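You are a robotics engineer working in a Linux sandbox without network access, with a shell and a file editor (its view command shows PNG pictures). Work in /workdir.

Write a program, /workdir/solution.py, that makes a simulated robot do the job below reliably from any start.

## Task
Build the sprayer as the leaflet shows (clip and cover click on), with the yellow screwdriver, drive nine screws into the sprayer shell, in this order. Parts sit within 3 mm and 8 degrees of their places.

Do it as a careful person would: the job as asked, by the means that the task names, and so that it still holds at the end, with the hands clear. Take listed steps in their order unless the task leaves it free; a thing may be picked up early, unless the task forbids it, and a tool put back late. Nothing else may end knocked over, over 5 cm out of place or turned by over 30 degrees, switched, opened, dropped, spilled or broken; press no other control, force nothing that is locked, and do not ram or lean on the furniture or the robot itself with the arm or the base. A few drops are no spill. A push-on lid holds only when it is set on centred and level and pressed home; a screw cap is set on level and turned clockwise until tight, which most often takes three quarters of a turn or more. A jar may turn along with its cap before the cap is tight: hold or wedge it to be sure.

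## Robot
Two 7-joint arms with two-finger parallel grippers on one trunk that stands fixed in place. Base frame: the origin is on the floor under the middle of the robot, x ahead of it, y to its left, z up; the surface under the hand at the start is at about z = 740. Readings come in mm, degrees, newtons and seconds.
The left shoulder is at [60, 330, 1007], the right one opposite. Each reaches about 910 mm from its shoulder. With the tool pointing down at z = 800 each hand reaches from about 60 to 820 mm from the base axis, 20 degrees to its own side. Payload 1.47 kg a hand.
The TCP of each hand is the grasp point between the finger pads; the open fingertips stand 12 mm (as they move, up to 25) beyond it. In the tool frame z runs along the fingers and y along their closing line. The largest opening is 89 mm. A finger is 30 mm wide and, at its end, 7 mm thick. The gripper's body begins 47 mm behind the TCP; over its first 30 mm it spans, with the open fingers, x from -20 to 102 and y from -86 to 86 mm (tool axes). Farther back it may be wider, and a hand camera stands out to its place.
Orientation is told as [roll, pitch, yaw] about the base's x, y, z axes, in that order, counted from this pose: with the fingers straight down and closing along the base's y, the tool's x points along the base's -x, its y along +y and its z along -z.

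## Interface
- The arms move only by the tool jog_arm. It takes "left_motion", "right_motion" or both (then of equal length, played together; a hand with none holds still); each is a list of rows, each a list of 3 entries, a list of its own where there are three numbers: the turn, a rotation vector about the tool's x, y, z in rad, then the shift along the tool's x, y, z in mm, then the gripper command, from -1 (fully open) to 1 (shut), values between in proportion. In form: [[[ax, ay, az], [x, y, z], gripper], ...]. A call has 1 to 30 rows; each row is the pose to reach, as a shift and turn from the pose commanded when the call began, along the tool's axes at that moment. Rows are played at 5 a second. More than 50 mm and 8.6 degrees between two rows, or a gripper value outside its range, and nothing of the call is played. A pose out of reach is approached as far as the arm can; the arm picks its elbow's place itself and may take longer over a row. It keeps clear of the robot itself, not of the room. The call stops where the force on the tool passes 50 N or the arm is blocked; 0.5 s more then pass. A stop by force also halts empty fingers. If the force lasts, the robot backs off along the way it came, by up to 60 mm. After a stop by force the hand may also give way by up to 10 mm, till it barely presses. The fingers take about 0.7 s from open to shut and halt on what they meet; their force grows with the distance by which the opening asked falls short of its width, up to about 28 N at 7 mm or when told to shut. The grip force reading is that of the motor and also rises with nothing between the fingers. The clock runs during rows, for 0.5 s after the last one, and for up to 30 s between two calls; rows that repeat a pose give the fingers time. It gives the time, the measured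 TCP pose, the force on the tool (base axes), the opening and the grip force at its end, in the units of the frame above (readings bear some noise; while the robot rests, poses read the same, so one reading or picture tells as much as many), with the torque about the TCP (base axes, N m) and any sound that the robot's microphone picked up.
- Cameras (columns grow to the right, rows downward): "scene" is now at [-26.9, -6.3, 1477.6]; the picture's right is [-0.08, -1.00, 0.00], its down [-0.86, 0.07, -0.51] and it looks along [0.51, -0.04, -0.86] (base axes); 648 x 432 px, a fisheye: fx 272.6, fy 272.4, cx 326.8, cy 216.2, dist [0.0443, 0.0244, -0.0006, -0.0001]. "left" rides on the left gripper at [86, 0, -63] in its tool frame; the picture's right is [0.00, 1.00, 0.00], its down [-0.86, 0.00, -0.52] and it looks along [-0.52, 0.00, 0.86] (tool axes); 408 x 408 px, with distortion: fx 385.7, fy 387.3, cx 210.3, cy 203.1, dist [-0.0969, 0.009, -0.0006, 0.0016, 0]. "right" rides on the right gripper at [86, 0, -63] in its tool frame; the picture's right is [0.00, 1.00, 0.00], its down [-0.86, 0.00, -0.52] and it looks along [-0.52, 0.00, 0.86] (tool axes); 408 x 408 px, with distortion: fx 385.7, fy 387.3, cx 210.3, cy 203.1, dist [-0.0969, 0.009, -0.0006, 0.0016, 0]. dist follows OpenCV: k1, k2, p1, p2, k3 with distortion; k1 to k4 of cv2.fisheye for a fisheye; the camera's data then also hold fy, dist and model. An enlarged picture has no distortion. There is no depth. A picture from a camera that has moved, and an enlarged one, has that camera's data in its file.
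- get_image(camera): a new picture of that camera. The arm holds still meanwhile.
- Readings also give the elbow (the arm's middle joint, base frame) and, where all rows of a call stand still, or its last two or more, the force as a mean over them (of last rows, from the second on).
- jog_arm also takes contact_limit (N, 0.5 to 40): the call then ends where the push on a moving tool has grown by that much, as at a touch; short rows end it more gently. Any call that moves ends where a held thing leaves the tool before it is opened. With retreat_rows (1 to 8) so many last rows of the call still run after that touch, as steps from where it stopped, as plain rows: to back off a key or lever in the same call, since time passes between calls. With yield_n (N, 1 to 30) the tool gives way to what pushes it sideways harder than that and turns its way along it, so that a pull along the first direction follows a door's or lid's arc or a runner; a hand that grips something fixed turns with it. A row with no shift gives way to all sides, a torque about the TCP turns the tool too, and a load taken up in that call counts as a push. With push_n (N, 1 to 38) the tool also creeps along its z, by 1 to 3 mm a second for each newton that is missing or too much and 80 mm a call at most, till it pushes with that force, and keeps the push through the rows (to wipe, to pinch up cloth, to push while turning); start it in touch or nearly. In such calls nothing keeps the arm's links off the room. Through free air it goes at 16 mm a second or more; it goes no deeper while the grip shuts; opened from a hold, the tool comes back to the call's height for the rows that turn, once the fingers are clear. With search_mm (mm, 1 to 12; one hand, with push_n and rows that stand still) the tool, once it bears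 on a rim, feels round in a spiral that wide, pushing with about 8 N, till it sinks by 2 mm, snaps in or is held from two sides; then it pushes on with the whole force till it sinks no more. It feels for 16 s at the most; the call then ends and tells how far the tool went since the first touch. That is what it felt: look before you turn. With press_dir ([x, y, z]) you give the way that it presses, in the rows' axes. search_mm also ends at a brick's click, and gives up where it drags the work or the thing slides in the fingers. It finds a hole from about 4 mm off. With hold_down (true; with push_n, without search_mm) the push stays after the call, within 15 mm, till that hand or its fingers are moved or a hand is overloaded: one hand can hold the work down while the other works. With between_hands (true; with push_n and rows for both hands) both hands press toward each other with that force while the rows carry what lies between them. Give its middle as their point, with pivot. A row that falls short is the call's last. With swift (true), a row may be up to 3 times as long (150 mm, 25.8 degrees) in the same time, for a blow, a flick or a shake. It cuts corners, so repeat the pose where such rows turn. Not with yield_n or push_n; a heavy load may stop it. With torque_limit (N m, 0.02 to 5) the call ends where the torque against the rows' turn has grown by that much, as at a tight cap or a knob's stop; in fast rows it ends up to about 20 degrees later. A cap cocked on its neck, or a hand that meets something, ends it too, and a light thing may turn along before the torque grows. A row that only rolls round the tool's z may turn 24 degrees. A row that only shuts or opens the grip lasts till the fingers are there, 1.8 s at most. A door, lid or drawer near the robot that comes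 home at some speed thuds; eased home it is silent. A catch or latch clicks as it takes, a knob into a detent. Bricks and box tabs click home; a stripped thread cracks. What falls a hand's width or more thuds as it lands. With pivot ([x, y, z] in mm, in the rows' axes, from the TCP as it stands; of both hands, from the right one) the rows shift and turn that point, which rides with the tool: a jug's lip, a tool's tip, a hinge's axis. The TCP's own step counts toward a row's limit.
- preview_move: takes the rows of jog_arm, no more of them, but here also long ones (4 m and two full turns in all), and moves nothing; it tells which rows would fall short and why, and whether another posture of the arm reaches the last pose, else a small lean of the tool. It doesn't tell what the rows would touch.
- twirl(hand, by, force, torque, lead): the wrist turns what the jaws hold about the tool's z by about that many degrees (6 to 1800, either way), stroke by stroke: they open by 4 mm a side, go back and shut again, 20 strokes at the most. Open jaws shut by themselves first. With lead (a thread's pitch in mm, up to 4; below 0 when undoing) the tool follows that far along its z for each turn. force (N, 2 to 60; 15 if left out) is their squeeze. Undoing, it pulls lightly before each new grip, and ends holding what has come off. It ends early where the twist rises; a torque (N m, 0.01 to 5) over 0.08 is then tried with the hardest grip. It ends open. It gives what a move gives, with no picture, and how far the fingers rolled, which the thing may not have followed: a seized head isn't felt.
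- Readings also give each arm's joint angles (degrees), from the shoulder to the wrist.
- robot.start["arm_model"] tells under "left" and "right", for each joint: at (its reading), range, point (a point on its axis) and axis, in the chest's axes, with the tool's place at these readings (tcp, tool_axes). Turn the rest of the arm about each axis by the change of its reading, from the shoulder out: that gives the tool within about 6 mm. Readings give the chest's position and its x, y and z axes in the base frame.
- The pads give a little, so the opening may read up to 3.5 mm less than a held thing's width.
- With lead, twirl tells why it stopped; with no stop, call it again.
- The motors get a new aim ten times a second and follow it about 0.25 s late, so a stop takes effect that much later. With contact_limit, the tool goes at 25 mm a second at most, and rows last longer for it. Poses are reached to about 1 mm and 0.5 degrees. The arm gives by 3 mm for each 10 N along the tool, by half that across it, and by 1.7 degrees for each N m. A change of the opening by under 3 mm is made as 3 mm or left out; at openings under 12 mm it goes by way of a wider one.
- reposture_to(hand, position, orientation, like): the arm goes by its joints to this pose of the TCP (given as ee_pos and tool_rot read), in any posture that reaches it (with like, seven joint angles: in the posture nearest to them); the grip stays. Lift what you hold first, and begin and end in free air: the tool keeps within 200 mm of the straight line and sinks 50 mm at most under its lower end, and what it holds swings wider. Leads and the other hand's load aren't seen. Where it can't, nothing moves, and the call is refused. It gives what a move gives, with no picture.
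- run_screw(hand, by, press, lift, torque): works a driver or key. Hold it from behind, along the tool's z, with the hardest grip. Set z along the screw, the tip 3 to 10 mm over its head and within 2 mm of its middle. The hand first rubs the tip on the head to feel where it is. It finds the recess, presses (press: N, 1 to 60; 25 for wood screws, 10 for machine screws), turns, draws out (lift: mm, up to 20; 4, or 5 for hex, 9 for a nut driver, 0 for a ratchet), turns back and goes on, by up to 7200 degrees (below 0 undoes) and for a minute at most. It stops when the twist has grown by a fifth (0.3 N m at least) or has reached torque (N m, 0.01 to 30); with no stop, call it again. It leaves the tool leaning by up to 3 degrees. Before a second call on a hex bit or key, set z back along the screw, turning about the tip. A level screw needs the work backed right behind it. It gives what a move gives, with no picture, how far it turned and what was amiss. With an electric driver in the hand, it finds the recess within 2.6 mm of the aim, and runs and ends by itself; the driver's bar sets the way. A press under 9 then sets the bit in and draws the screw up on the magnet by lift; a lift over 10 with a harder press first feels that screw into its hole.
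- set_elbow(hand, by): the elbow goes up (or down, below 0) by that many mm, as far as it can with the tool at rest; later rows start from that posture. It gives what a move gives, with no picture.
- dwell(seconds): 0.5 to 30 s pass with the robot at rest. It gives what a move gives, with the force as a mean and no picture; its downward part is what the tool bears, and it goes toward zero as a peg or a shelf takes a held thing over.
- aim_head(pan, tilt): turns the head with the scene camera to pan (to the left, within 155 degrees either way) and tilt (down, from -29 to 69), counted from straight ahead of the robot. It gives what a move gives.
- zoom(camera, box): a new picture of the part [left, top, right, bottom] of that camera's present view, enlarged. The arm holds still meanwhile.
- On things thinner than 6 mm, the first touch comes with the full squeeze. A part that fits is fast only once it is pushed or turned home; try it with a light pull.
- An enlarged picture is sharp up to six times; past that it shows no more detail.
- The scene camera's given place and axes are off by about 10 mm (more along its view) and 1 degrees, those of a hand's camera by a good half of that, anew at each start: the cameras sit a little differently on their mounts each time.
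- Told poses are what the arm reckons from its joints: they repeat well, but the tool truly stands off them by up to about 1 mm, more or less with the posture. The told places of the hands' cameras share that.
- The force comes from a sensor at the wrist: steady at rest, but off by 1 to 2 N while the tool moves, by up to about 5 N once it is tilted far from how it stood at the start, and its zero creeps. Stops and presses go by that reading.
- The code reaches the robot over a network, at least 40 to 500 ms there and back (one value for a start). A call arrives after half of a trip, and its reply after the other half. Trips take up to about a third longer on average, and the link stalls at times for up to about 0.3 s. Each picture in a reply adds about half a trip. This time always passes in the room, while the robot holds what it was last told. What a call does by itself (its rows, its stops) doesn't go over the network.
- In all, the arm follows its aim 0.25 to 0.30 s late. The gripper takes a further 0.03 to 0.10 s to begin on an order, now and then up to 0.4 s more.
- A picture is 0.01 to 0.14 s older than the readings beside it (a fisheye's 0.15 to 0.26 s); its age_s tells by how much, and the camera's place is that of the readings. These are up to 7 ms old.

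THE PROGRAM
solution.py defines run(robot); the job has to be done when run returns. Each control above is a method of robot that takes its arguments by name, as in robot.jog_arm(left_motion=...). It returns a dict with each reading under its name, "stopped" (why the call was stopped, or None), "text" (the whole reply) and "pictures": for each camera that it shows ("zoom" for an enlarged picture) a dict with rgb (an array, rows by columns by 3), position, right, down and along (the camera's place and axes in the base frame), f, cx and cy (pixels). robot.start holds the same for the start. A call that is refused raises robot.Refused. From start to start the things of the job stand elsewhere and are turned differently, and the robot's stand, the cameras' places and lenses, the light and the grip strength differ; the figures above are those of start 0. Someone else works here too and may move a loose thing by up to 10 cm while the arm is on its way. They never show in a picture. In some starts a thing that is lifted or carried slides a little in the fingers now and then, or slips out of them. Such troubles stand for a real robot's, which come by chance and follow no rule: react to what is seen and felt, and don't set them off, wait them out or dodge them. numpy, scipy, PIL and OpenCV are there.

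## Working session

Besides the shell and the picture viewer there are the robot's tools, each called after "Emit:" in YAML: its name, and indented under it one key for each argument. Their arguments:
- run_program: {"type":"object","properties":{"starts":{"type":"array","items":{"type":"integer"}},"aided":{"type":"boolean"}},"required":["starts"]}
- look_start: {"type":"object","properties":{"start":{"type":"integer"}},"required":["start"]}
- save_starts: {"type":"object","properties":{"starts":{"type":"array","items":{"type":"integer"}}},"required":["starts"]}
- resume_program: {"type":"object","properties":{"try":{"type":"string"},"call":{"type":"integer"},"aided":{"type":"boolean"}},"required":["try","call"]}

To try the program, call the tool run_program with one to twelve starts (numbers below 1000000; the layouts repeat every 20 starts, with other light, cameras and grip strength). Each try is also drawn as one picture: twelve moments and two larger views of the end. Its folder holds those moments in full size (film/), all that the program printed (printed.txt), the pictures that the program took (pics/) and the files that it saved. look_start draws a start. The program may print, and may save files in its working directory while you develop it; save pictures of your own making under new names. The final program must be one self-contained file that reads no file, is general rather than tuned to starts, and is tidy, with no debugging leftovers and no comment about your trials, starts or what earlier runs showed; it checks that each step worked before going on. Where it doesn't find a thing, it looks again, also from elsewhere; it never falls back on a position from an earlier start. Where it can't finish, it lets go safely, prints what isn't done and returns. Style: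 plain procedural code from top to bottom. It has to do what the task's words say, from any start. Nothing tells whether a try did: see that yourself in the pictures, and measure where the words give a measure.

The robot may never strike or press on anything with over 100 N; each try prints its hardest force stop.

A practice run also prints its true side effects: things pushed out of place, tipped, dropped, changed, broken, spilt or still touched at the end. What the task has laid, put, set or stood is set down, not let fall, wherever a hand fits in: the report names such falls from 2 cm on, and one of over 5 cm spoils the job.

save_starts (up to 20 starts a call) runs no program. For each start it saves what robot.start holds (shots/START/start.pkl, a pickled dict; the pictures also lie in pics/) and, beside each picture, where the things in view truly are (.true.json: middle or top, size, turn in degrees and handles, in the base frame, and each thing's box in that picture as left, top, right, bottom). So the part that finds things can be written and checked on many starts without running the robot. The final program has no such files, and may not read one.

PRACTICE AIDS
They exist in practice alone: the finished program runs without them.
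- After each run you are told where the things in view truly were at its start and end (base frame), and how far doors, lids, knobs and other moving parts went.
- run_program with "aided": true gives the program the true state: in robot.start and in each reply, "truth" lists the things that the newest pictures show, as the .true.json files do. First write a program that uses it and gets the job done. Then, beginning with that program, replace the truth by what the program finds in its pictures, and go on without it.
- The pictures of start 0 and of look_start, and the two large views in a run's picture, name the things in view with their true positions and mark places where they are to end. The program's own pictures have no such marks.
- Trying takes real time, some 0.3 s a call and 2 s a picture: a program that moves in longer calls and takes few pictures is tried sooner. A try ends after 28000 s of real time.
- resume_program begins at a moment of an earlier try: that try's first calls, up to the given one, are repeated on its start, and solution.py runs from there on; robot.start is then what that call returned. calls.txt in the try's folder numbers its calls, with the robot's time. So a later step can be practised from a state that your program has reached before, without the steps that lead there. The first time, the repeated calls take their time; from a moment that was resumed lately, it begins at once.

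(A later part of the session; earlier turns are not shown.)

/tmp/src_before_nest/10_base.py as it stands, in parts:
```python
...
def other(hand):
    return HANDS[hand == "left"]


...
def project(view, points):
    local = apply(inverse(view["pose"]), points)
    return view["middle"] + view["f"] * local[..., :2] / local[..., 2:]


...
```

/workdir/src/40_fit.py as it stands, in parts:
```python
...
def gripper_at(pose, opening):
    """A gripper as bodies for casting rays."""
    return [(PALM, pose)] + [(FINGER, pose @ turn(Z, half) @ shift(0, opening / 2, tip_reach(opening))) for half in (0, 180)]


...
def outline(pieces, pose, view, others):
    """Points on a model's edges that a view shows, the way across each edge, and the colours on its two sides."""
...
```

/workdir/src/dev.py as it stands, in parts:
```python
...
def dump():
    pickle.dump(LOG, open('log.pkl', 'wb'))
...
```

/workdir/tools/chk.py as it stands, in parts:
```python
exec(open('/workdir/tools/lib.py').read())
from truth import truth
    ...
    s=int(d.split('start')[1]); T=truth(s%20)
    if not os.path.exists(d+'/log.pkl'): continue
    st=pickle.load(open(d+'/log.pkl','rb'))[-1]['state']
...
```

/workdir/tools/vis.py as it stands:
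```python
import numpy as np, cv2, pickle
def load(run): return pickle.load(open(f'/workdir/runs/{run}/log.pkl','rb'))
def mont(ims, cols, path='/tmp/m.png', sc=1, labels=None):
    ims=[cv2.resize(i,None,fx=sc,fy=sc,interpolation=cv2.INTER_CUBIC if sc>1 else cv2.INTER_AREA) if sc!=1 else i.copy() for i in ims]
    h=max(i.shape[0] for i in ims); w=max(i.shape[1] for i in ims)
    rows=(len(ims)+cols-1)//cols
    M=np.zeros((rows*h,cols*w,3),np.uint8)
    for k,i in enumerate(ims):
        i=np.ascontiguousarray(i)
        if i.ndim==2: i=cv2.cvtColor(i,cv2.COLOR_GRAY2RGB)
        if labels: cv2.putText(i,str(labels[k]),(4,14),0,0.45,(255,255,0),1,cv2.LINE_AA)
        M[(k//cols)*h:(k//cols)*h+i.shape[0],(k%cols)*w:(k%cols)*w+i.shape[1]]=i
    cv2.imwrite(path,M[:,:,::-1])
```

Emit:
run_program:
  starts: [1,9,3,10]

```text
start 1: the program ran to its end; ended at 1230 s after 766 calls; force stops 0; side effects: none; picture: runs/034_start1/film.png
truly, at the start (base frame, mm): pump motor middle [548.0, 293.0, 760.0], turned -93.0 degrees; pump head middle [345.0, 173.0, 757.0], turned -43.0 degrees; green circuit board middle [546.0, 157.0, 763.0], turned -90.0 degrees; line filter middle [481.0, 293.0, 758.0], turned -93.0 degrees; brass jet middle [481.0, 222.0, 755.0], turned 90.0 degrees; sprayer cell middle [407.0, 303.0, 757.0], turned -90.0 degrees; teal micro switch middle [553.0, 366.0, 750.0], turned 71.0 degrees; orange motor clip middle [600.0, 334.0, 749.0], turned -18.0 degrees; sprayer cover middle [561.0, -424.0, 753.0], turned 78.0 degrees; yellow screwdriver middle [633.0, -293.0, 757.0], turned 89.0 degrees; sprayer shell middle [419.0, -39.0, 771.0], turned 148.0 degrees; grey parts board middle [471.0, 225.0, 749.0], turned -90.0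 degrees; motor stock box middle [813.0, 460.0, 770.0], turned -88.0 degrees; leaflet middle [756.0, 82.0, 873.0], turned -84.0 degrees; motor stock box middle [808.0, 550.0, 770.0], turned -93.0 degrees
truly, at the end (base frame, mm): pump motor middle [563.0, 27.0, 778.0], turned -53.0 degrees; green circuit board middle [561.0, -47.0, 777.0], turned -90.0 degrees; line filter middle [564.0, -88.0, 778.0], turned -53.0 degrees; brass jet middle [563.0, -133.0, 778.0], turned 30.0 degrees; teal micro switch middle [525.0, -13.0, 780.0], turned -90.0 degrees; orange motor clip middle [563.0, 27.0, 784.0], turned -90.0 degrees; sprayer cover middle [503.0, -50.0, 791.0], turned -90.0 degrees; yellow screwdriver middle [633.0, -294.0, 757.0], turned 89.0 degrees; sprayer shell middle [503.0, -50.0, 771.0], turned -90.0 degrees; grey parts board middle [471.0, 225.0, 749.0], turned -90.0 degrees

start 9: the program ran to its end; ended at 1165 s after 736 calls; force stops 0; side effects: none; picture: runs/034_start9/film.png
truly, at the start (base frame, mm): pump motor middle [493.0, 348.0, 760.0], turned -97.0 degrees; pump head middle [366.0, 0.0, 753.0], turned -64.0 degrees; green circuit board middle [499.0, 212.0, 763.0], turned -86.0 degrees; line filter middle [426.0, 343.0, 758.0], turned -97.0 degrees; brass jet middle [430.0, 273.0, 755.0], turned 94.0 degrees; sprayer cell middle [351.0, 349.0, 757.0], turned -86.0 degrees; teal micro switch middle [648.0, 247.0, 750.0], turned -145.0 degrees; orange motor clip middle [339.0, 432.0, 746.0], turned -60.0 degrees; sprayer cover middle [439.0, -255.0, 753.0], turned -178.0 degrees; yellow screwdriver middle [674.0, -54.0, 757.0], turned -23.0 degrees; sprayer shell middle [503.0, 0.0, 771.0], turned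 -90.0 degrees; grey parts board middle [419.0, 275.0, 749.0], turned -86.0 degrees
truly, at the end (base frame, mm): pump motor middle [562.0, 76.0, 778.0], turned -78.0 degrees; line filter middle [562.0, -39.0, 778.0], turned -79.0 degrees; sprayer cell middle [473.0, 75.0, 780.0], turned -90.0 degrees; teal micro switch middle [524.0, 37.0, 780.0], turned 90.0 degrees; orange motor clip middle [563.0, 77.0, 784.0], turned -90.0 degrees; sprayer cover middle [503.0, 0.0, 791.0], turned -90.0 degrees; yellow screwdriver middle [674.0, -55.0, 757.0], turned -22.0 degrees; sprayer shell middle [503.0, 0.0, 771.0], turned -90.0 degrees; grey parts board middle [419.0, 275.0, 749.0], turned -86.0 degrees

start 3: the program ran to its end; ended at 1086 s after 746 calls; force stops 0; side effects: none; picture: runs/034_start3/film.png
truly, at the start (base frame, mm): pump motor middle [640.0, 192.0, 760.0], turned -104.0 degrees; pump head middle [695.0, 105.0, 756.0], turned -31.0 degrees; green circuit board middle [641.0, 56.0, 763.0], turned -89.0 degrees; line filter middle [573.0, 191.0, 758.0], turned -104.0 degrees; brass jet middle [574.0, 120.0, 755.0], turned 92.0 degrees; blue lamp board middle [576.0, 51.0, 761.0], turned -89.0 degrees; red contact middle [526.0, 144.0, 762.0], turned -89.0 degrees; black contact middle [476.0, 143.0, 762.0], turned -89.0 degrees; sprayer cell middle [499.0, 199.0, 757.0], turned -89.0 degrees; teal micro switch middle [394.0, -132.0, 750.0], turned -39.0 degrees; orange motor clip middle [388.0, -248.0, 746.0], turned 128.0 degrees; sprayer cover middle [546.0, -547.0, 753.0], turned -126.0 degrees; yellow screwdriver middle [472.0, -351.0, 763.0], turned -49.0 degrees; sprayer shell middle [553.0, -200.0, 771.0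], turned -90.0 degrees; grey parts board middle [564.0, 122.0, 749.0], turned -89.0 degrees
truly, at the end (base frame, mm): pump motor middle [613.0, -123.0, 778.0], turned -77.0 degrees; pump head middle [613.0, -159.0, 778.0], turned -90.0 degrees; green circuit board middle [610.0, -198.0, 777.0], turned -90.0 degrees; line filter middle [613.0, -239.0, 778.0], turned -78.0 degrees; brass jet middle [613.0, -284.0, 778.0], turned 1.0 degrees; blue lamp board middle [612.0, -290.0, 781.0], turned -90.0 degrees; red contact middle [558.0, -125.0, 777.0], turned -90.0 degrees; black contact middle [487.0, -124.0, 777.0], turned -90.0 degrees; sprayer cell middle [523.0, -125.0, 780.0], turned -90.0 degrees; sprayer cover middle [553.0, -200.0, 791.0], turned -90.0 degrees; yellow screwdriver middle [473.0, -351.0, 763.0], turned -48.0 degrees; sprayer shell middle [553.0, -200.0, 771.0], turned -90.0 degrees

start 10: the program ran to its end; ended at 2047 s after 1463 calls; force stops 0; side effects: stick driver on the floor; picture: runs/034_start10/film.png
truly, at the start (base frame, mm): pump motor middle [634.0, 215.0, 760.0], turned -116.0 degrees; pump head middle [358.0, 58.0, 753.0], turned 98.0 degrees; green circuit board middle [596.0, 84.0, 763.0], turned -105.0 degrees; line filter middle [570.0, 232.0, 758.0], turned -116.0 degrees; brass jet middle [551.0, 164.0, 755.0], turned 75.0 degrees; blue lamp board middle [532.0, 98.0, 761.0], turned -105.0 degrees; red contact middle [511.0, 201.0, 762.0], turned -105.0 degrees; black contact middle [463.0, 214.0, 762.0], turned -105.0 degrees; sprayer cell middle [501.0, 262.0, 757.0], turned -105.0 degrees; teal micro switch middle [388.0, -37.0, 750.0], turned 52.0 degrees; orange motor clip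 middle [720.0, -74.0, 746.0], turned 24.0 degrees; sprayer cover middle [503.0, -456.0, 753.0], turned 109.0 degrees; yellow screwdriver middle [428.0, -213.0, 757.0], turned -177.0 degrees; sprayer shell middle [553.0, -150.0, 771.0], turned -90.0 degrees; grey parts board middle [541.0, 170.0, 749.0], turned -105.0 degrees
truly, at the end (base frame, mm): pump motor middle [614.0, -74.0, 778.0], turned -73.0 degrees; green circuit board middle [612.0, -148.0, 777.0], turned -90.0 degrees; line filter middle [613.0, -189.0, 778.0], turned -74.0 degrees; brass jet middle [613.0, -234.0, 778.0], turned -10.0 degrees; blue lamp board middle [614.0, -240.0, 781.0], turned -90.0 degrees; red contact middle [559.0, -75.0, 777.0], turned -90.0 degrees; black contact middle [488.0, -75.0, 777.0], turned -90.0 degrees; sprayer cell middle [524.0, -75.0, 780.0], turned -90.0 degrees; sprayer cover middle [554.0, -149.0, 791.0], turned -90.0 degrees; sprayer shell middle [554.0, -150.0, 771.0], turned -90.0 degrees
Stopped: the driver was not found. Not done: screws.
```

```bash
cd /workdir; python tools/summ.py 034 | cut -c1-200; grep -n "wriggle" runs/034_start1/out.txt
```

```text
## 034_start1
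    | via (450, 260, 940) False
   shell | refused
   shell | via (450, 260, 940) True
   clip | plan clip left False 7.34 31.6 0.0 hold 
   screws | watch cost 4.66 3
   screws | placed driver 1 1.18 [-0.08, -0.26, 1.22]
   screws | DONE ['screws'] 1229.9 154.58
   screws min 0.35
## 034_start3
   clip | > None HEARD pop
   clip | placed clip 1 17.34 [-0.18, 0.36, 17.33]
   clip | placed clip 2 16.44 [0.22, 1.16, 16.43]
   clip | placed clip 3 11.94 [-0.23, -0.94, 11.93]
   clip | placed clip 4 1.34 [0.62, -0.54, 1.33]
   switch | watch cost 13.78 1
   cover | placed cover 1 16.6 [-0.27, 0.5, 16.73]
   cover | placed cover 2 1.7 [0.09, 0.65, 1.66]
   screws | DONE ['screws'] 1086.1 171.95
   screws min 0.40
## 034_start9
   clip | plan clip left False 7.57 31.6 0.0 hold 
   clip | watch cost 4.59 4
   lamp | placed lamp 1 -1.93 [0.1, 0.15, -1.93]
   red | placed red 1 -1.91 [-0.53, -0.12, -1.91]
   cover | inspect cover right 1.33 [439.82, -255.34, 753.56] [-177.64, -0.07, -0.05] moved [0.15, 0.13] ground
   cover | placed cover 1 2.18 [0.61, 0.28, 2.23]
   screws | DONE ['screws'] 1165.4 186.95
   screws min 0.47
## 034_start10
   head | placed head 1 -0.13 [-0.0, 0.06, -0.12]
   clip | plan clip right False 6.77 31.6 0.0 hold
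   clip | plan clip right False 6.55 31.6 0.0 hold
   clip | plan clip right False 6.61 31.6 0.0 hold
   filter | placed filter 1 -0.04 [0.35, 1.52, -0.04]
   jet | placed jet 1 3.1 [1.35, -1.31, 3.11]
   jet | placed jet 2 2.2 [1.03, 1.5, 2.2]
   jet | placed jet 3 3.1 [2.45, -1.92, 3.11]
   jet | placed jet 4 2.6 [3.0, -1.17, 2.61]
   jet | placed jet 5 2.7 [-0.96, 1.04, 2.7]
   jet | placed jet 6 2.4 [1.9, 1.39, 2.39]
   jet | placed jet 7 2.8 [0.03, -1.37, 2.81]
   jet | placed jet 8 0.56 [0.44, 2.02, 0.56]
   switch | placed switch 1 7.17 [0.45, -0.37, 7.19]
   switch | placed switch 2 6.97 [0.38, 0.73, 6.95]
   switch | placed switch 3 7.27 [0.18, -0.77, 7.25]
   switch | placed switch 4 7.07 [0.99, -0.77, 7.09]
   switch | placed switch 5 7.17 [-0.66, 0.13, 7.19]
   switch | placed switch 6 6.87 [0.91, 0.25, 6.86]
   switch | placed switch 7 7.07 [-1.19, -0.75, 7.06]
   switch | placed switch 8 8.12 [-0.05, 1.59, 8.11]
   switch | placed switch 9 1.12 [0.35, -2.67, 1.1]
   cover | placed cover 1 16.49 [0.44, 0.14, 16.61]
   cover | placed cover 2 0.99 [0.22, 0.74, 1.01]
   screws | TROUBLE the right hand was stopped on its way: stopped in row 4 (right hand): the held thing left the tool; the commanded pose is now the measured one 1437.3
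   screws | > None HEARD thud
   screws | let go: the driver has slipped out of the fingers
   screws | spots driver [] near [442.11, -208.91, 823.73]
   screws | spots driver [] near [554.01, -150.1, 771.65]
   screws | spots driver [] near [442.11, -208.91, 823.73]
   screws | TROUBLE the driver was not found 1496.5
   screws | spots driver [] near [442.11, -208.91, 823.73]
   screws | spots driver [] near [554.01, -150.1, 771.65]
   screws | spots driver [] near [442.11, -208.91, 823.73]
   screws | TROUBLE the driver was not found 1550.8
   screws | spots driver [] near [442.11, -208.91, 823.73]
   screws | spots driver [] near [554.01, -150.1, 771.65]
   screws | spots driver [] near [442.11, -208.91, 823.73]
   screws | TROUBLE the driver was not found 1606.8
   screws | spots driver [] near [442.11, -208.91, 823.73]
   screws | spots driver [] near [554.01, -150.1, 771.65]
   screws | spots driver [] near [442.11, -208.91, 823.73]
   screws | TROUBLE the driver was not found 1662.7
   screws | spots driver [] near [442.11, -208.91, 823.73]
   screws | spots driver [] near [554.01, -150.1, 771.65]
   screws | spots driver [] near [442.11, -208.91, 823.73]
   screws | TROUBLE the driver was not found 1715.7
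   screws | spots driver [] near [442.11, -208.91, 823.73]
   screws | spots driver [] near [554.01, -150.1, 771.65]
   screws | spots driver [] near [442.11, -208.91, 823.73]
   screws | TROUBLE the driver was not found 1769.3
   screws | spots driver [] near [442.11, -208.91, 823.73]
   screws | spots driver [] near [554.01, -150.1, 771.65]
   screws | spots driver [] near [442.11, -208.91, 823.73]
   screws | TROUBLE the driver was not found 1822.6
   screws | spots driver [] near [442.11, -208.91, 823.73]
   screws | spots driver [] near [554.01, -150.1, 771.65]
   screws | spots driver [] near [442.11, -208.91, 823.73]
   screws | TROUBLE the driver was not found 1880.8
   screws | spots driver [] near [442.11, -208.91, 823.73]
   screws | spots driver [] near [554.01, -150.1, 771.65]
   screws | spots driver [] near [442.11, -208.91, 823.73]
   screws | TROUBLE the driver was not found 1934.7
   screws | spots driver [] near [442.11, -208.91, 823.73]
   screws | spots driver [] near [554.01, -150.1, 771.65]
   screws | spots driver [] near [442.11, -208.91, 823.73]
   screws | TROUBLE the driver was not found 1990.1
   screws | spots driver [] near [442.11, -208.91, 823.73]
   screws | spots driver [] near [554.01, -150.1, 771.65]
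   screws | spots driver [] near [442.11, -208.91, 823.73]
   screws | TROUBLE the driver was not found 2042.5
   screws | FAILED the driver was not found
   screws | DONE ['cover'] 2042.5 273.8
   screws min -0.07
39:   wriggle 11.05
40:   wriggle 0.65
```

View /workdir/runs/034_start10/film.png

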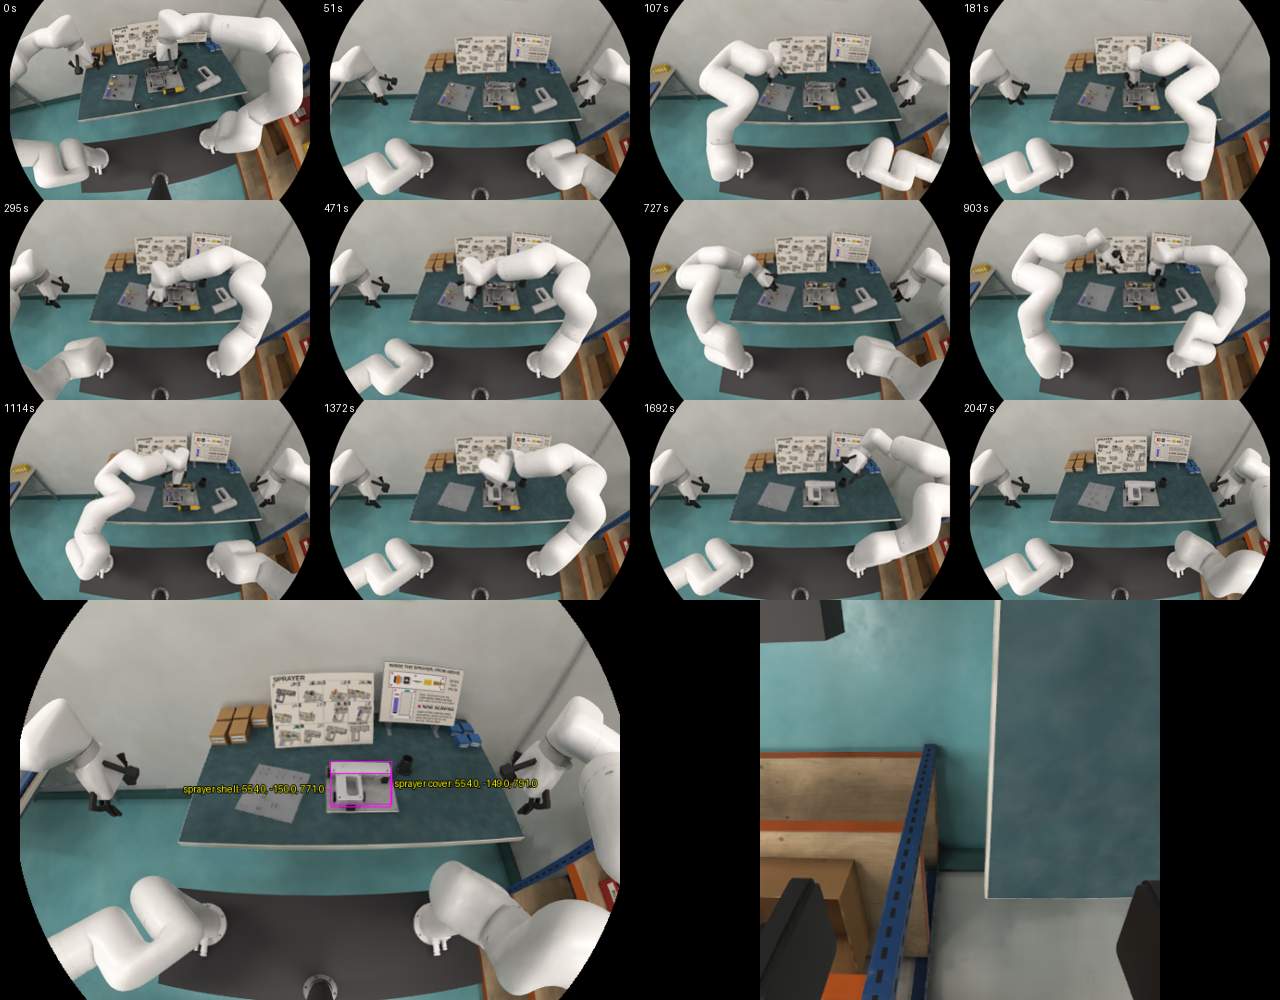

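```bash
cd /workdir; awk '/===== filter/,/===== lamp/' runs/034_start10/out.txt | grep -v "^ *home" | cut -c1-250; awk '/===== switch/,/===== cover/' runs/034_start10/out.txt | grep -v "^ *home" | cut -c1-250
```

```text
===== filter 542.5 102.35
 refit shell 2 [0.02, -0.61, -0.0] 0.27 [554.03, -150.71, 771.65]
inspect filter left 1.93 [570.72, 232.17, 757.62] [-105.47, 0.04, 0.0] moved [0.77, 0.14] ground [0.4, 0.04] 
 plan filter right True 3.21 19.8 0.0 hold [-0.79, 0.0, 24.15] [-0.34, 0.0, -0.94] tool z [0.09, 0.33, -0.94] goal [613.74, -190.05, 778.65] [0.0, 0.0, 1.0]
reposture left [58.8, 29.9, -54.3, 108.6, 29.4, 56.5, -28.4] [11.13, 19.09, 0.03, 109.51, 0.09, 51.36, -8.82] [587.37, 225.67, 866.74]
   -> [10.8, 18.7, 0.4, 110.1, 0.0, 51.0, -8.8] (np.float64(0.735010560735966), np.float64(0.23172295726241712))
  hover 1.78 [-2.0, -1.07, -0.0] 0.0
   lower 5 False off [-0.13, 0.42, -0.88] F [-0.4, 0.6, 0.3]
  width 20.1 19.8 28.0 [-0.4, 0.5, 0.6]
   glance filter moved 1.28 share 0.92 None [-0.11, 0.75, 1.34] w 20.1
   glance filter moved 0.58 share 0.94 0.92 [-0.29, -0.44, 0.06] w 20.1
   lower 7 True off [0.45, -0.45, 4.96] F [-1.2, 0.3, 0.9]
   placed filter 0 1.96 [0.49, -0.45, 1.96]
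   watcher blocked True
   watcher blocked True
   watcher blocked True
   watcher blocked True
   watcher blocked True
   watcher blocked True
   watch cost 8.17 2
   watch filter 0.88 slid 4.12 [-2.92, -2.9, 0.2] [0.08, -0.39, 0.1] [0.88, 0.88, 0.88, 0.88, 0.88, 0.65, 0.77, 0.68]  [613.86, -189.34, 818.82] [616.79, -186.56, 819.63]
   lower 7 True off [0.45, 1.35, 2.96] F [-0.3, 2.4, 1.7]
   placed filter 1 -0.04 [0.35, 1.52, -0.04]
reposture right [-119.6, -42.1, 110.5, 99.2, 60.7, 77.3, 64.3] [0.46, 20.64, 8.07, 103.5, 20.25, 55.05, 86.67] [610.88, -191.56, 901.65]
   -> [1.0, 21.0, 7.5, 103.0, 20.4, 55.3, 86.7] (np.float64(0.4704662697654376), np.float64(0.21887423709847803))
 seated filter right 1.58 [0.66, -1.03, -0.48] [-1.7, -1.41, -0.0]
CHECKPOINT green 363 640.6
===== green 640.6 107.88
inspect green left 1.67 [599.3, 82.95, 763.87] [-105.9, -0.15, 0.16] moved [0.91, 0.39] ground [0.75, 0.22] 
 plan green right True 1.23 1.6 0.0 hold [5.3, 0.0, 26.15] [-0.09, 0.0, -1.0] tool z [0.02, 0.08, -1.0] goal [614.04, -148.95, 777.35] [0.0, 0.0, 1.0]
  hover 1.65 [-0.04, 0.58, -0.0] 0.0
   lower 5 False off [-0.01, 0.45, 0.12] F [-0.4, 0.4, 0.1]
  width 1.7 1.6 23.8 [-0.9, 0.5, 0.2]
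   glance green moved 1.94 share 0.5 None [-0.26, 1.03, -0.64] w 1.7
   glance green moved 0.39 share 0.74 0.5 [-0.06, 0.06, -0.08] w 1.7
   watch cost 7.97 2
   watch green 0.94 slid 3.14 [0.89, 1.81, -2.43] [0.03, 0.55, 0.05] [0.94, 0.39, 0.94, 0.54, 0.91, 0.94, 0.29, 0.33]  [613.75, -149.4, 816.91] [615.56, -148.75, 819.41]
   lower 7 True off [-0.43, 0.61, 3.22] F [-0.3, 0.8, 0.9]
   placed green 0 0.22 [-0.34, 0.63, 0.23]
 seated green right 1.46 [-0.13, 0.76, 1.17] [-0.45, -0.09, 1.2]
CHECKPOINT jet 397 709.1
===== jet 709.1 112.35
inspect jet left 1.87 [554.95, 174.73, 754.17] [-105.41, 0.08, 0.0] moved [0.99, 0.2] ground [0.94, 0.08] 
 plan jet left True 4.56 14 0.0 hold [-3.5, 0.0, 25.91] [0.57, 0.0, -0.82] tool z [-0.15, -0.55, -0.82] goal [613.48, -224.05, 778.66] [0.0, 0.0, 1.0]
  hover 1.85 [-0.17, -0.13, -0.0] 0.0
   lower 5 False off [-0.21, -0.26, -0.39] F [0.9, -0.2, 0.6]
  width 13.9 14 27.6 [0.6, -0.2, 0.2]
   glance jet moved 0.58 share 0.85 None [-0.37, 0.38, 0.68] w 13.9
   glance jet moved 1.32 share 0.76 0.85 [0.4, -0.15, -1.63] w 13.9
   watcher blocked True
   watch cost 5.21 2
   watch jet 0.71 slid 2.01 [0.12, -0.03, -1.95] [-0.51, 0.5, 0.77] [0.71, 0.62, 0.5, 0.55, 0.51, 0.57, 0.46, 0.31]  [613.54, -224.25, 817.92] [613.58, -223.24, 819.59]
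   lower 7 True off [0.56, -0.67, 7.32] F [0.7, 0.2, 0.5]
   placed jet 0 4.32 [0.57, -0.67, 4.32]
   watcher blocked True
   watch cost 5.54 2
   watch jet 0.78 slid 1.01 [-0.14, 0.25, 0.87] [-0.13, -0.88, 0.32] [0.77, 0.78, 0.55, 0.77, 0.72, 0.68, 0.47, 0.39]  [613.21, -223.92, 818.88] [612.96, -224.3, 818.08]
   lower 7 False off [1.24, -1.09, 6.1] F [-0.3, 0.6, 5.9]
   placed jet 1 3.1 [1.35, -1.31, 3.11]
   lower 7 True off [1.04, 0.61, 5.2] F [0.6, 0.8, 0.4]
   placed jet 2 2.2 [1.03, 1.5, 2.2]
   lower 7 False off [2.35, -0.89, 6.1] F [-0.7, 1.1, 5.6]
   placed jet 3 3.1 [2.45, -1.92, 3.11]
   lower 7 False off [2.17, -0.53, 5.6] F [0.4, 0.6, 5.0]
   placed jet 4 2.6 [3.0, -1.17, 2.61]
   lower 7 True off [-0.18, 0.56, 5.7] F [0.4, 0.6, 0.4]
   placed jet 5 2.7 [-0.96, 1.04, 2.7]
   lower 7 True off [1.16, 0.87, 5.4] F [0.0, 1.7, 0.0]
   placed jet 6 2.4 [1.9, 1.39, 2.39]
   lower 7 False off [0.73, -0.74, 5.8] F [0.0, 0.7, 5.7]
   placed jet 7 2.8 [0.03, -1.37, 2.81]
   watch cost 5.51 2
   watch jet 0.78 slid 1.0 [-0.69, 0.35, 0.79] [0.26, 1.03, -0.43] [0.73, 0.52, 0.56, 0.72, 0.78, 0.73, 0.42, 0.51]  [613.21, -224.25, 819.25] [612.85, -224.14, 818.22]
   lower 7 False off [0.39, 0.24, 3.56] F [-0.3, 1.4, 4.0]
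   placed jet 8 0.56 [0.44, 2.02, 0.56]
 seated jet left 1.77 [-1.34, 0.37, -0.88] [-0.67, -0.67, -0.0]
CHECKPOINT lamp 479 854.9
===== lamp 854.9 117.38
===== switch 1030.3 130.24
inspect switch left 1.81 [389.25, -36.97, 749.94] [51.23, -0.22, 0.15] moved [0.93, 0.89] ground [0.56, 0.27] 
 plan switch left True 1.13 6.4 0.0 hold [-0.0, 0.0, 23.85] [0.0, 0.0, -1.0] tool z [0.0, 0.0, -1.0] goal [575.7, -113.67, 780.44] [0.0, 0.0, 1.0]
  hover 1.89 [-0.21, -0.32, -0.0] 0.0
   lower 5 False off [0.56, -0.09, 0.2] F [0.0, 0.2, 0.8]
  width 6.3 6.4 27.3 [-0.2, 0.4, 0.7]
   glance switch moved 0.81 share 0.88 None [-0.67, 0.36, -0.01] w 6.3
   glance switch moved 0.3 share 0.69 0.88 [-0.26, -0.15, 0.46] w 6.3
   lower 7 True off [0.0, 0.18, 9.26] F [-0.1, 1.0, 1.3]
   placed switch 0 6.26 [0.04, 0.22, 6.26]
   watch cost 8.06 2
   watch switch 0.71 slid 6.5 [-6.67, -0.09, -0.97] [0.49, -3.38, -0.21] [0.65, 0.59, 0.52, 0.68, 0.71, 0.61, 0.48, 0.24]  [575.4, -113.4, 820.8] [575.29, -120.08, 821.73]
   lower 7 True off [0.48, -0.26, 10.17] F [-0.4, 0.1, 1.1]
   placed switch 1 7.17 [0.45, -0.37, 7.19]
   lower 7 True off [0.38, -0.26, 9.97] F [-0.2, 0.7, 1.5]
   placed switch 2 6.97 [0.38, 0.73, 6.95]
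   lower 7 True off [0.18, 0.04, 10.27] F [-0.3, 0.4, 0.4]
   placed switch 3 7.27 [0.18, -0.77, 7.25]
   lower 7 True off [0.2, -0.21, 10.07] F [-0.3, 0.6, 1.4]
   placed switch 4 7.07 [0.99, -0.77, 7.09]
   lower 7 True off [0.16, -0.21, 10.17] F [-0.2, 0.0, 0.8]
   placed switch 5 7.17 [-0.66, 0.13, 7.19]
   lower 7 True off [0.1, -0.21, 9.87] F [-0.4, 0.4, 1.3]
   placed switch 6 6.87 [0.91, 0.25, 6.86]
   lower 7 True off [-0.44, -0.31, 10.07] F [-0.7, 0.3, 1.3]
   placed switch 7 7.07 [-1.19, -0.75, 7.06]
   watcher blocked True
   watcher blocked True
   watch cost 7.59 2
   watch switch 0.65 slid 1.66 [1.57, -0.8, 0.34] [0.01, 6.77, 0.26] [0.61, 0.54, 0.61, 0.51, 0.53, 0.65, 0.16, 0.58]  [575.81, -113.36, 820.62] [575.04, -111.76, 820.37]
   lower 7 True off [-0.02, -0.27, 11.12] F [0.0, 0.1, 0.9]
   placed switch 8 8.12 [-0.05, 1.59, 8.11]
   lower 7 True off [0.39, -0.97, 4.12] F [-0.4, 0.4, 0.5]
   placed switch 9 1.12 [0.35, -2.67, 1.1]
 seated switch left 1.55 [-0.62, 0.71, -0.53] [-0.31, -0.64, 0.14]
CHECKPOINT cover 659 1162.0
===== cover 1162.0 136.41
```

```bash
cd /workdir; awk '/===== clip/,/===== filter/' runs/034_start3/out.txt | grep -v "^ *home" | cut -c1-250; awk '/plan driver/,/let go/' runs/034_start10/out.txt | cut -c1-250
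```

```text
===== clip 171.5 47.99
   tumbled 1.66 against 1.65
inspect clip left 1.65 [387.68, -249.06, 745.61] [28.26, -89.67, -80.97] moved [1.13, 1.81] ground [0.39, 0.33] 
 plan clip right True 5.81 31.6 0.0 hold [19.64, 0.0, 22.01] [-0.5, 0.0, -0.87] tool z [0.52, -0.69, -0.5] goal [613.47, -123.59, 784.15] [0.0, 0.0, 1.0]
  hover 1.83 [0.17, -0.19, 0.0] 0.0
   lower 5 False off [-0.26, 0.06, 0.36] F [0.4, 0.2, 0.0]
  width 31.6 31.6 27.7 [0.8, 0.5, 0.9]
   glance clip moved 1.22 share 0.89 None [0.35, 1.07, 0.13] w 31.6
   glance clip moved 0.95 share 0.91 0.89 [0.34, -0.15, -1.3] w 31.6
      > stopped in row 6 (right hand): the force on the tool changed by as much as was asked; the commanded pose now lies on the row's line, as far along as t HEARD snap
   lower 7 True off [-0.06, 1.41, 6.51] F [-0.2, 2.5, -1.5]
   placed clip 0 3.51 [-0.09, 1.53, 3.62]
      > None HEARD pop
reposture left [101.7, 7.4, -56.0, 116.3, -7.3, 38.1, -148.0] [52.37, 4.39, -4.98, 115.71, -16.52, 39.52, -141.63] [465.82, -69.87, 989.59]
   -> [50.4, 4.4, -3.1, 115.6, -16.4, 39.8, -141.6] (np.float64(0.7274435417195824), np.float64(0.4278483980217201))
   watch cost 3.85 2
   watch clip 1.0 slid 1.96 [1.62, 0.3, 0.61] [0.98, -3.75, -1.04] [0.99, 0.61, 0.99, 0.99, 0.99, 1.0, 0.27, 0.52]  [614.62, -123.88, 826.06] [614.32, -124.98, 824.73]
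   lower 7 True off [-0.19, 0.37, 20.34] F [-0.2, 0.2, -0.2]
   placed clip 1 17.34 [-0.18, 0.36, 17.33]
   lower 7 True off [0.21, 0.27, 19.44] F [-0.3, 0.2, -0.3]
   placed clip 2 16.44 [0.22, 1.16, 16.43]
   lower 7 True off [-0.19, -0.03, 14.94] F [-0.5, 0.5, 0.1]
   placed clip 3 11.94 [-0.23, -0.94, 11.93]
   lower 7 True off [-0.17, -0.08, 4.34] F [-0.9, 0.2, 1.0]
   placed clip 4 1.34 [0.62, -0.54, 1.33]
reposture right [-132.9, -30.5, 134.4, 97.9, 52.0, 68.7, 72.9] [1.3, 22.97, 10.55, 100.47, 26.58, 55.76, 86.88] [614.7, -140.88, 909.87]
   -> [0.8, 23.3, 11.0, 100.3, 26.5, 55.9, 86.9] (np.float64(0.8413157558522902), np.float64(0.3471184290455546))
 seated clip right 1.8 [0.09, 0.67, 2.79] [0.24, -0.79, -0.06]
inspect clip right 1.91 [614.34, -123.77, 786.32] [-90.08, 0.65, -0.23] moved [0.66, 1.46] ground [0.0, 0.0] 
 seated clip right 1.84 [0.36, 0.87, 2.04] [0.15, 1.09, -0.01]
CHECKPOINT filter 197 277.8
===== filter 277.8 65.45
 plan driver right 0.56 120 [-26.41, 0.0, 17.6] [0.34, 0.0, -0.94]
  hover 1.82 [0.69, 0.09, 0.0] 0.0
    home [0.53, -0.09, 0.61] 0.27
   lower 5 False off [0.37, -0.51, 1.19] F [-0.5, -0.3, 5.0]
  width 34.0 34 27.8 [0.0, -0.2, 5.9]
  level True
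      > stopped in row 4 (right hand): the held thing left the tool; the commanded pose is now the measured one HEARD None
TROUBLE the right hand was stopped on its way: stopped in row 4 (right hand): the held thing left the tool; the commanded pose is now the measured one 1437.3 
      > None HEARD thud
  let go: the driver has slipped out of the fingers
```

```bash
cd /workdir; grep -h "seated clip" runs/02[78]_*/out.txt runs/03[24]_*/out.txt | awk '{print $7}' | tr -d ']' | tr '\n' ' '; echo; grep -H "   watch [a-z]* [0-9.]* slid" runs/02[78]_*/out.txt runs/03[24]_*/out.txt | cut -d'[' -f1-3 | sed 's/runs.//;s/.out.txt:  //' | grep -v "shell" | cut -c1-120
```

```text
1.47 -0.2 -0.13 1.03 0.28 -0.14 1.34 0.57 0.64 1.15 -0.09 0.27 2.12 0.25 0.55 1.62 0.72 0.73 1.4 0.45 0.31 2.67 1.81 0.33 0.65 1.35 0.29 1.54 0.09 2.06 1.66 2.79 2.04 1.41 -0.13 
027_start0 watch motor 0.8 slid 1.59 [-1.03, 1.06, 0.38] [-0.08, 2.58, 0.11] 
027_start0 watch clip 0.99 slid 0.58 [-0.45, 0.23, 0.14] [-1.31, -1.06, -0.3] 
027_start0 watch switch 0.88 slid 1.66 [-0.49, 1.25, 0.99] [-0.13, -0.16, 0.15] 
027_start0 watch cover 1.0 slid 1.62 [-0.73, 1.29, 0.43] [0.17, 0.03, 0.23] 
027_start0 watch cover 1.12 slid 2.04 [-0.4, 0.37, -0.55] [-1.54, 0.77, 0.15] 
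027_start0 watch driver 0.75 slid 1.74 [1.41, 0.54, 1.06] [-0.66, 0.34, -1.04] 
028_start2 watch clip 0.98 slid 1.58 [0.34, -0.83, -1.3] [0.14, 0.46, 0.6] 
028_start2 watch switch 0.92 slid 1.79 [1.56, 0.57, -0.61] [0.17, -0.22, 0.06] 
028_start2 watch cover 0.62 slid 1.21 [-0.17, 0.62, -1.02] [-0.18, -0.03, 0.15] 
028_start2 watch cover 0.62 slid 1.43 [-0.25, 0.88, -0.58] [-0.92, 0.27, -0.08] 
028_start2 watch driver 0.8 slid 3.26 [-1.45, 0.09, 2.65] [0.86, -0.83, -0.25] 
028_start2 watch driver 0.86 slid 1.9 [0.51, -1.09, -1.34] [0.19, 0.66, 0.34] 
028_start4 watch head 0.86 slid 2.79 [2.64, -0.9, -0.22] [0.48, 0.06, 0.68] 
028_start4 watch head 0.86 slid 2.09 [-0.11, 1.66, 1.28] [-0.06, -0.01, 0.19] 
028_start4 watch clip 0.77 slid 2.38 [-1.45, -1.85, -0.58] [0.44, -1.51, 0.08] 
028_start4 watch filter 0.85 slid 1.93 [-0.37, -0.72, 1.66] [-0.06, -2.89, -0.05] 
028_start4 watch black 0.9 slid 1.87 [0.63, -1.35, -1.15] [1.12, 0.98, -0.36] 
028_start4 watch cover 0.75 slid 1.44 [-0.47, -1.07, 0.85] [0.14, -0.14, 0.37] 
028_start4 watch driver 0.79 slid 1.95 [-0.12, 2.08, 0.59] [-0.32, 0.21, -0.74] 
028_start4 watch driver 0.8 slid 2.77 [-2.28, -0.16, 1.61] [0.11, 0.59, 0.24] 
028_start4 watch driver 0.73 slid 0.65 [-0.01, 0.48, -0.52] [-0.1, -0.17, -0.15] 
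028_start4 watch driver 0.8 slid 3.07 [-0.72, -0.9, -3.29] [-0.27, -1.53, 0.4] 
028_start5 watch clip 0.96 slid 1.43 [-0.46, -1.37, 0.13] [0.87, -0.49, 0.33] 
028_start5 watch jet 0.93 slid 2.09 [-1.84, -0.95, 0.35] [-0.31, -0.15, -0.48] 
028_start5 watch red 0.92 slid 1.59 [0.91, -0.58, 1.17] [0.07, -0.15, 0.9] 
028_start5 watch cover 0.38 slid 17.93 [0.09, -0.67, -14.46] [-0.07, 22.39, -1.29] 
028_start5 watch driver 0.74 slid 1.49 [0.1, -0.12, 1.65] [0.47, 0.61, 0.15] 
028_start5 watch driver 0.77 slid 1.32 [-1.27, -0.29, -0.82] [-0.04, -1.12, 0.54] 
028_start6 watch head 0.89 slid 2.08 [2.14, 0.06, -0.23] [0.27, 2.02, 0.05] 
028_start6 watch clip 0.97 slid 1.01 [-0.98, -0.08, 0.31] [0.44, -0.65, -0.11] 
028_start6 watch filter 0.9 slid 2.23 [0.41, -0.0, 2.19] [0.04, -1.03, 0.32] 
028_start6 watch black 0.92 slid 1.39 [0.22, -0.45, 1.28] [-0.36, 0.34, -0.01] 
028_start6 watch switch 0.82 slid 1.12 [-0.08, 0.06, -1.11] [0.01, -0.09, 0.1] 
028_start6 watch cover 0.75 slid 1.08 [-0.26, -0.98, 0.48] [0.13, -0.01, 0.19] 
028_start6 watch cover 0.62 slid 1.33 [0.01, -0.44, -0.18] [-0.94, 0.36, 0.16] 
028_start6 watch driver 0.76 slid 1.75 [1.49, 1.13, -0.01] [-0.5, -0.8, -0.88] 
028_start6 watch driver 0.76 slid 1.02 [-0.19, 0.22, 0.94] [-0.08, -0.13, -0.04] 
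028_start6 watch driver 0.79 slid 1.73 [1.38, 0.56, -0.14] [0.47, 1.54, 0.93] 
028_start6 watch driver 0.79 slid 2.18 [-1.98, 0.85, 0.08] [-0.59, -0.68, -0.06] 
028_start7 watch head 0.93 slid 1.33 [-0.51, -1.04, -0.53] [0.13, 0.84, -0.37] 
028_start7 watch head 0.91 slid 0.97 [-0.83, -0.37, -0.33] [0.01, -0.05, -0.27] 
028_start7 watch switch 0.67 slid 3.6 [-3.59, -0.31, -0.69] [0.42, -0.88, 0.35] 
028_start7 watch switch 0.83 slid 3.92 [3.39, -0.6, 1.34] [-0.17, -2.94, -0.5] 
028_start7 watch cover 0.88 slid 0.74 [-0.45, 0.13, 0.3] [-0.27, -0.02, 0.21] 
028_start7 watch cover 1.0 slid 2.09 [-1.22, 0.23, 0.26] [-1.12, 0.26, 0.22] 
028_start7 watch driver 0.78 slid 2.08 [0.16, 1.8, 1.57] [0.09, 0.46, -1.12] 
028_start7 watch driver 0.81 slid 0.96 [-0.9, -0.01, 0.42] [0.09, 0.37, -0.06] 
028_start8 watch head 0.92 slid 1.98 [-1.81, -0.4, -0.66] [0.37, 0.31, 0.02] 
028_start8 watch clip 0.99 slid 1.18 [0.83, -0.19, 0.73] [1.0, 1.61, 0.3] 
028_start8 watch cell 0.86 slid 1.23 [-0.41, 1.05, -0.46] [-0.03, -0.02, -0.09] 
028_start8 watch cover 0.25 slid 8.99 [0.48, 1.44, -0.27] [-0.09, -8.63, -0.03] 
028_start8 watch cover 0.62 slid 4.82 [0.35, 1.09, 1.98] [-1.57, -3.4, 0.17] 
028_start8 watch driver 0.86 slid 1.18 [1.02, -0.17, -0.59] [0.01, -0.6, 0.1] 
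028_start8 watch driver 0.8 slid 1.05 [0.56, -0.28, 1.06] [0.16, 0.62, 0.18] 
028_start8 watch driver 0.76 slid 1.86 [-1.68, -0.34, 0.71] [0.13, 0.27, 0.05] 
028_start8 watch driver 0.85 slid 3.93 [-3.37, 1.82, 1.24] [-0.3, 0.18, -0.91] 
028_start8 watch driver 0.82 slid 1.22 [0.23, 1.15, -0.63] [-0.04, -0.27, -0.4] 
032_start1 watch lamp 0.79 slid 1.87 [1.6, 0.59, -0.76] [-0.32, 0.41, -0.14] 
032_start1 watch cover 1.08 slid 2.07 [2.07, -0.09, -0.09] [-0.18, -0.07, 0.05] 
032_start1 watch driver 0.68 slid 1.54 [0.96, -0.4, -1.2] [-0.02, -0.78, -0.8] 
032_start1 watch driver 0.64 slid 1.43 [1.35, 0.56, 0.47] [0.45, 0.98, 0.0] 
032_start9 watch head 0.68 slid 4.87 [1.9, 0.08, 4.49] [-0.48, -0.3, 0.16] 
032_start9 watch clip 0.95 slid 1.43 [0.26, 0.29, -1.29] [0.9, -2.14, 0.97] 
034_start1 watch cover 1.08 slid 1.73 [1.52, -0.23, -0.89] [0.29, -0.0, -0.05] 
034_start1 watch driver 0.64 slid 1.63 [1.55, 0.77, -0.04] [0.61, -0.12, -1.46] 
034_start1 watch driver 0.76 slid 1.19 [-0.05, -1.27, 0.92] [-0.13, 0.48, 1.54] 
034_start1 watch driver 0.7 slid 2.27 [-0.44, 0.46, -2.14] [0.3, 0.07, -0.25] 
034_start1 watch driver 0.72 slid 0.75 [0.16, -0.34, -0.73] [0.11, -0.09, 0.24] 
034_start10 watch head 0.76 slid 5.51 [5.1, -0.42, 2.09] [-0.83, 0.4, -0.11] 
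034_start10 watch head 0.94 slid 6.16 [-5.4, -1.44, -2.69] [0.24, -0.76, 0.35] 
034_start10 watch clip 0.94 slid 2.86 [-1.01, 0.09, -2.76] [0.94, -2.1, -0.41] 
034_start10 watch clip 0.98 slid 2.13 [1.09, 1.41, 0.38] [-0.07, 8.61, -0.47] 
034_start10 watch clip 0.92 slid 3.11 [-1.08, 0.37, -2.88] [1.02, 0.28, -0.06] 
034_start10 watch clip 0.97 slid 2.17 [-1.72, -1.42, -0.02] [0.05, -2.22, -0.63] 
034_start10 watch filter 0.88 slid 4.12 [-2.92, -2.9, 0.2] [0.08, -0.39, 0.1] 
034_start10 watch green 0.94 slid 3.14 [0.89, 1.81, -2.43] [0.03, 0.55, 0.05] 
034_start10 watch jet 0.71 slid 2.01 [0.12, -0.03, -1.95] [-0.51, 0.5, 0.77] 
034_start10 watch jet 0.78 slid 1.01 [-0.14, 0.25, 0.87] [-0.13, -0.88, 0.32] 
034_start10 watch jet 0.78 slid 1.0 [-0.69, 0.35, 0.79] [0.26, 1.03, -0.43] 
034_start10 watch lamp 0.75 slid 1.13 [1.03, 0.25, -0.4] [0.73, -0.24, 0.16] 
034_start10 watch switch 0.71 slid 6.5 [-6.67, -0.09, -0.97] [0.49, -3.38, -0.21] 
034_start10 watch switch 0.65 slid 1.66 [1.57, -0.8, 0.34] [0.01, 6.77, 0.26] 
034_start10 watch cover 0.72 slid 2.51 [2.34, 0.11, 0.21] [0.11, -0.37, 0.05] 
034_start10 watch cover 0.84 slid 1.4 [-0.24, 0.01, -0.14] [-1.07, 0.3, 0.05] 
034_start3 watch clip 1.0 slid 1.96 [1.62, 0.3, 0.61] [0.98, -3.75, -1.04] 
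034_start3 watch switch 1.0 slid 1.24 [1.06, -0.28, -0.58] [-0.04, -0.03, -0.07] 
034_start3 watch cover 0.64 slid 0.98 [-0.27, 0.78, 0.01] [0.23, 0.26, 0.11] 
034_start3 watch cover 0.84 slid 1.3 [-0.75, 0.37, -0.39] [-0.76, 0.32, 0.3] 
034_start3 watch cover 0.84 slid 1.21 [0.76, -0.14, 0.75] [0.12, -0.1, 0.22] 
034_start3 watch driver 0.72 slid 0.95 [0.5, 0.93, -0.45] [-0.43, 0.43, -1.36] 
034_start3 watch driver 0.7 slid 2.45 [2.08, -1.43, -0.65] [0.72, -0.83, 1.24] 
034_start9 watch clip 0.89 slid 1.34 [-0.03, -1.26, -0.41] [0.61, -1.33, 0.33] 
034_start9 watch lamp 0.89 slid 1.33 [1.28, -0.34, 0.03] [0.46, 0.09, -0.29] 
034_start9 watch red 0.82 slid 1.09 [0.54, 0.16, 0.93] [0.25, 0.68, 0.56] 
034_start9 watch cover 0.96 slid 0.43 [-0.17, 0.05, -0.4] [0.02, -0.05, -0.08] 
034_start9 watch cover 0.96 slid 1.31 [-0.05, 0.34, 0.49] [-0.86, 0.11, -0.05] 
034_start9 watch driver 0.69 slid 2.96 [-0.3, 1.61, 2.92] [0.06, 0.94, -0.83] 
034_start9 watch driver 0.8 slid 2.98 [-1.25, -2.73, 0.79] [0.31, -1.77, 1.5] 
```

```bash
cd /workdir; cat > /tmp/w.py <<'E'
exec(open('/workdir/tools/lib.py').read())
data=[]
for d in sorted(glob.glob('runs/02[78]_*')+glob.glob('runs/03[24]_*')):
    L=pickle.load(open(d+'/log.pkl','rb'))
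    i=0
    while i<len(L):
        if L[i]['tag'].startswith('watch'):
            j=i
            while j<len(L) and L[j]['tag']==L[i]['tag']: j+=1
            name=L[i]['tag'].split()[1]
            own=[v for v in L[:i] if v['tag']==name and 'hold' in v]
            data.append((d[5:],name,L[i:j],own[-1] if own else None))
            i=j
        else: i+=1
pickle.dump(data,open('/tmp/w.pkl','wb'))
print(len(data))
tiles=[]
for d,name,vs,own in data:
    if d=='034_start10':
        for v in vs[:2]:
            h=other(v['camera']); T,w=v['hands'][h]
            im=cv2.resize(v['rgb'],None,fx=1,fy=1)
            bodies=gripper_at(T,w)[1:]
            for k,(pc,po) in enumerate(bodies):
                p,a,c=outline(pc,po,v,[bodies[1-k]])
                for q in project(v,p): cv2.circle(im,tuple(int(round(x*16)) for x in q),20,(255,0,255),-1,cv2.LINE_AA,4)
            im=cv2.resize(im,(380,380),interpolation=cv2.INTER_AREA); cv2.putText(im,name,(4,16),0,0.6,(255,255,0),1)
            tiles.append(im)
tiles=tiles[:4]+tiles[12:18]+tiles[-4:-2]
print(v['rgb'].shape)
while len(tiles)%4: tiles.append(tiles[0]*0)
im=np.vstack([np.hstack(tiles[i:i+4]) for i in range(0,len(tiles),4)])
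cv2.imwrite('/tmp/m.png',im[:,:,::-1])
E
python3 /tmp/w.py
```

```text
77
(408, 408, 3)
```

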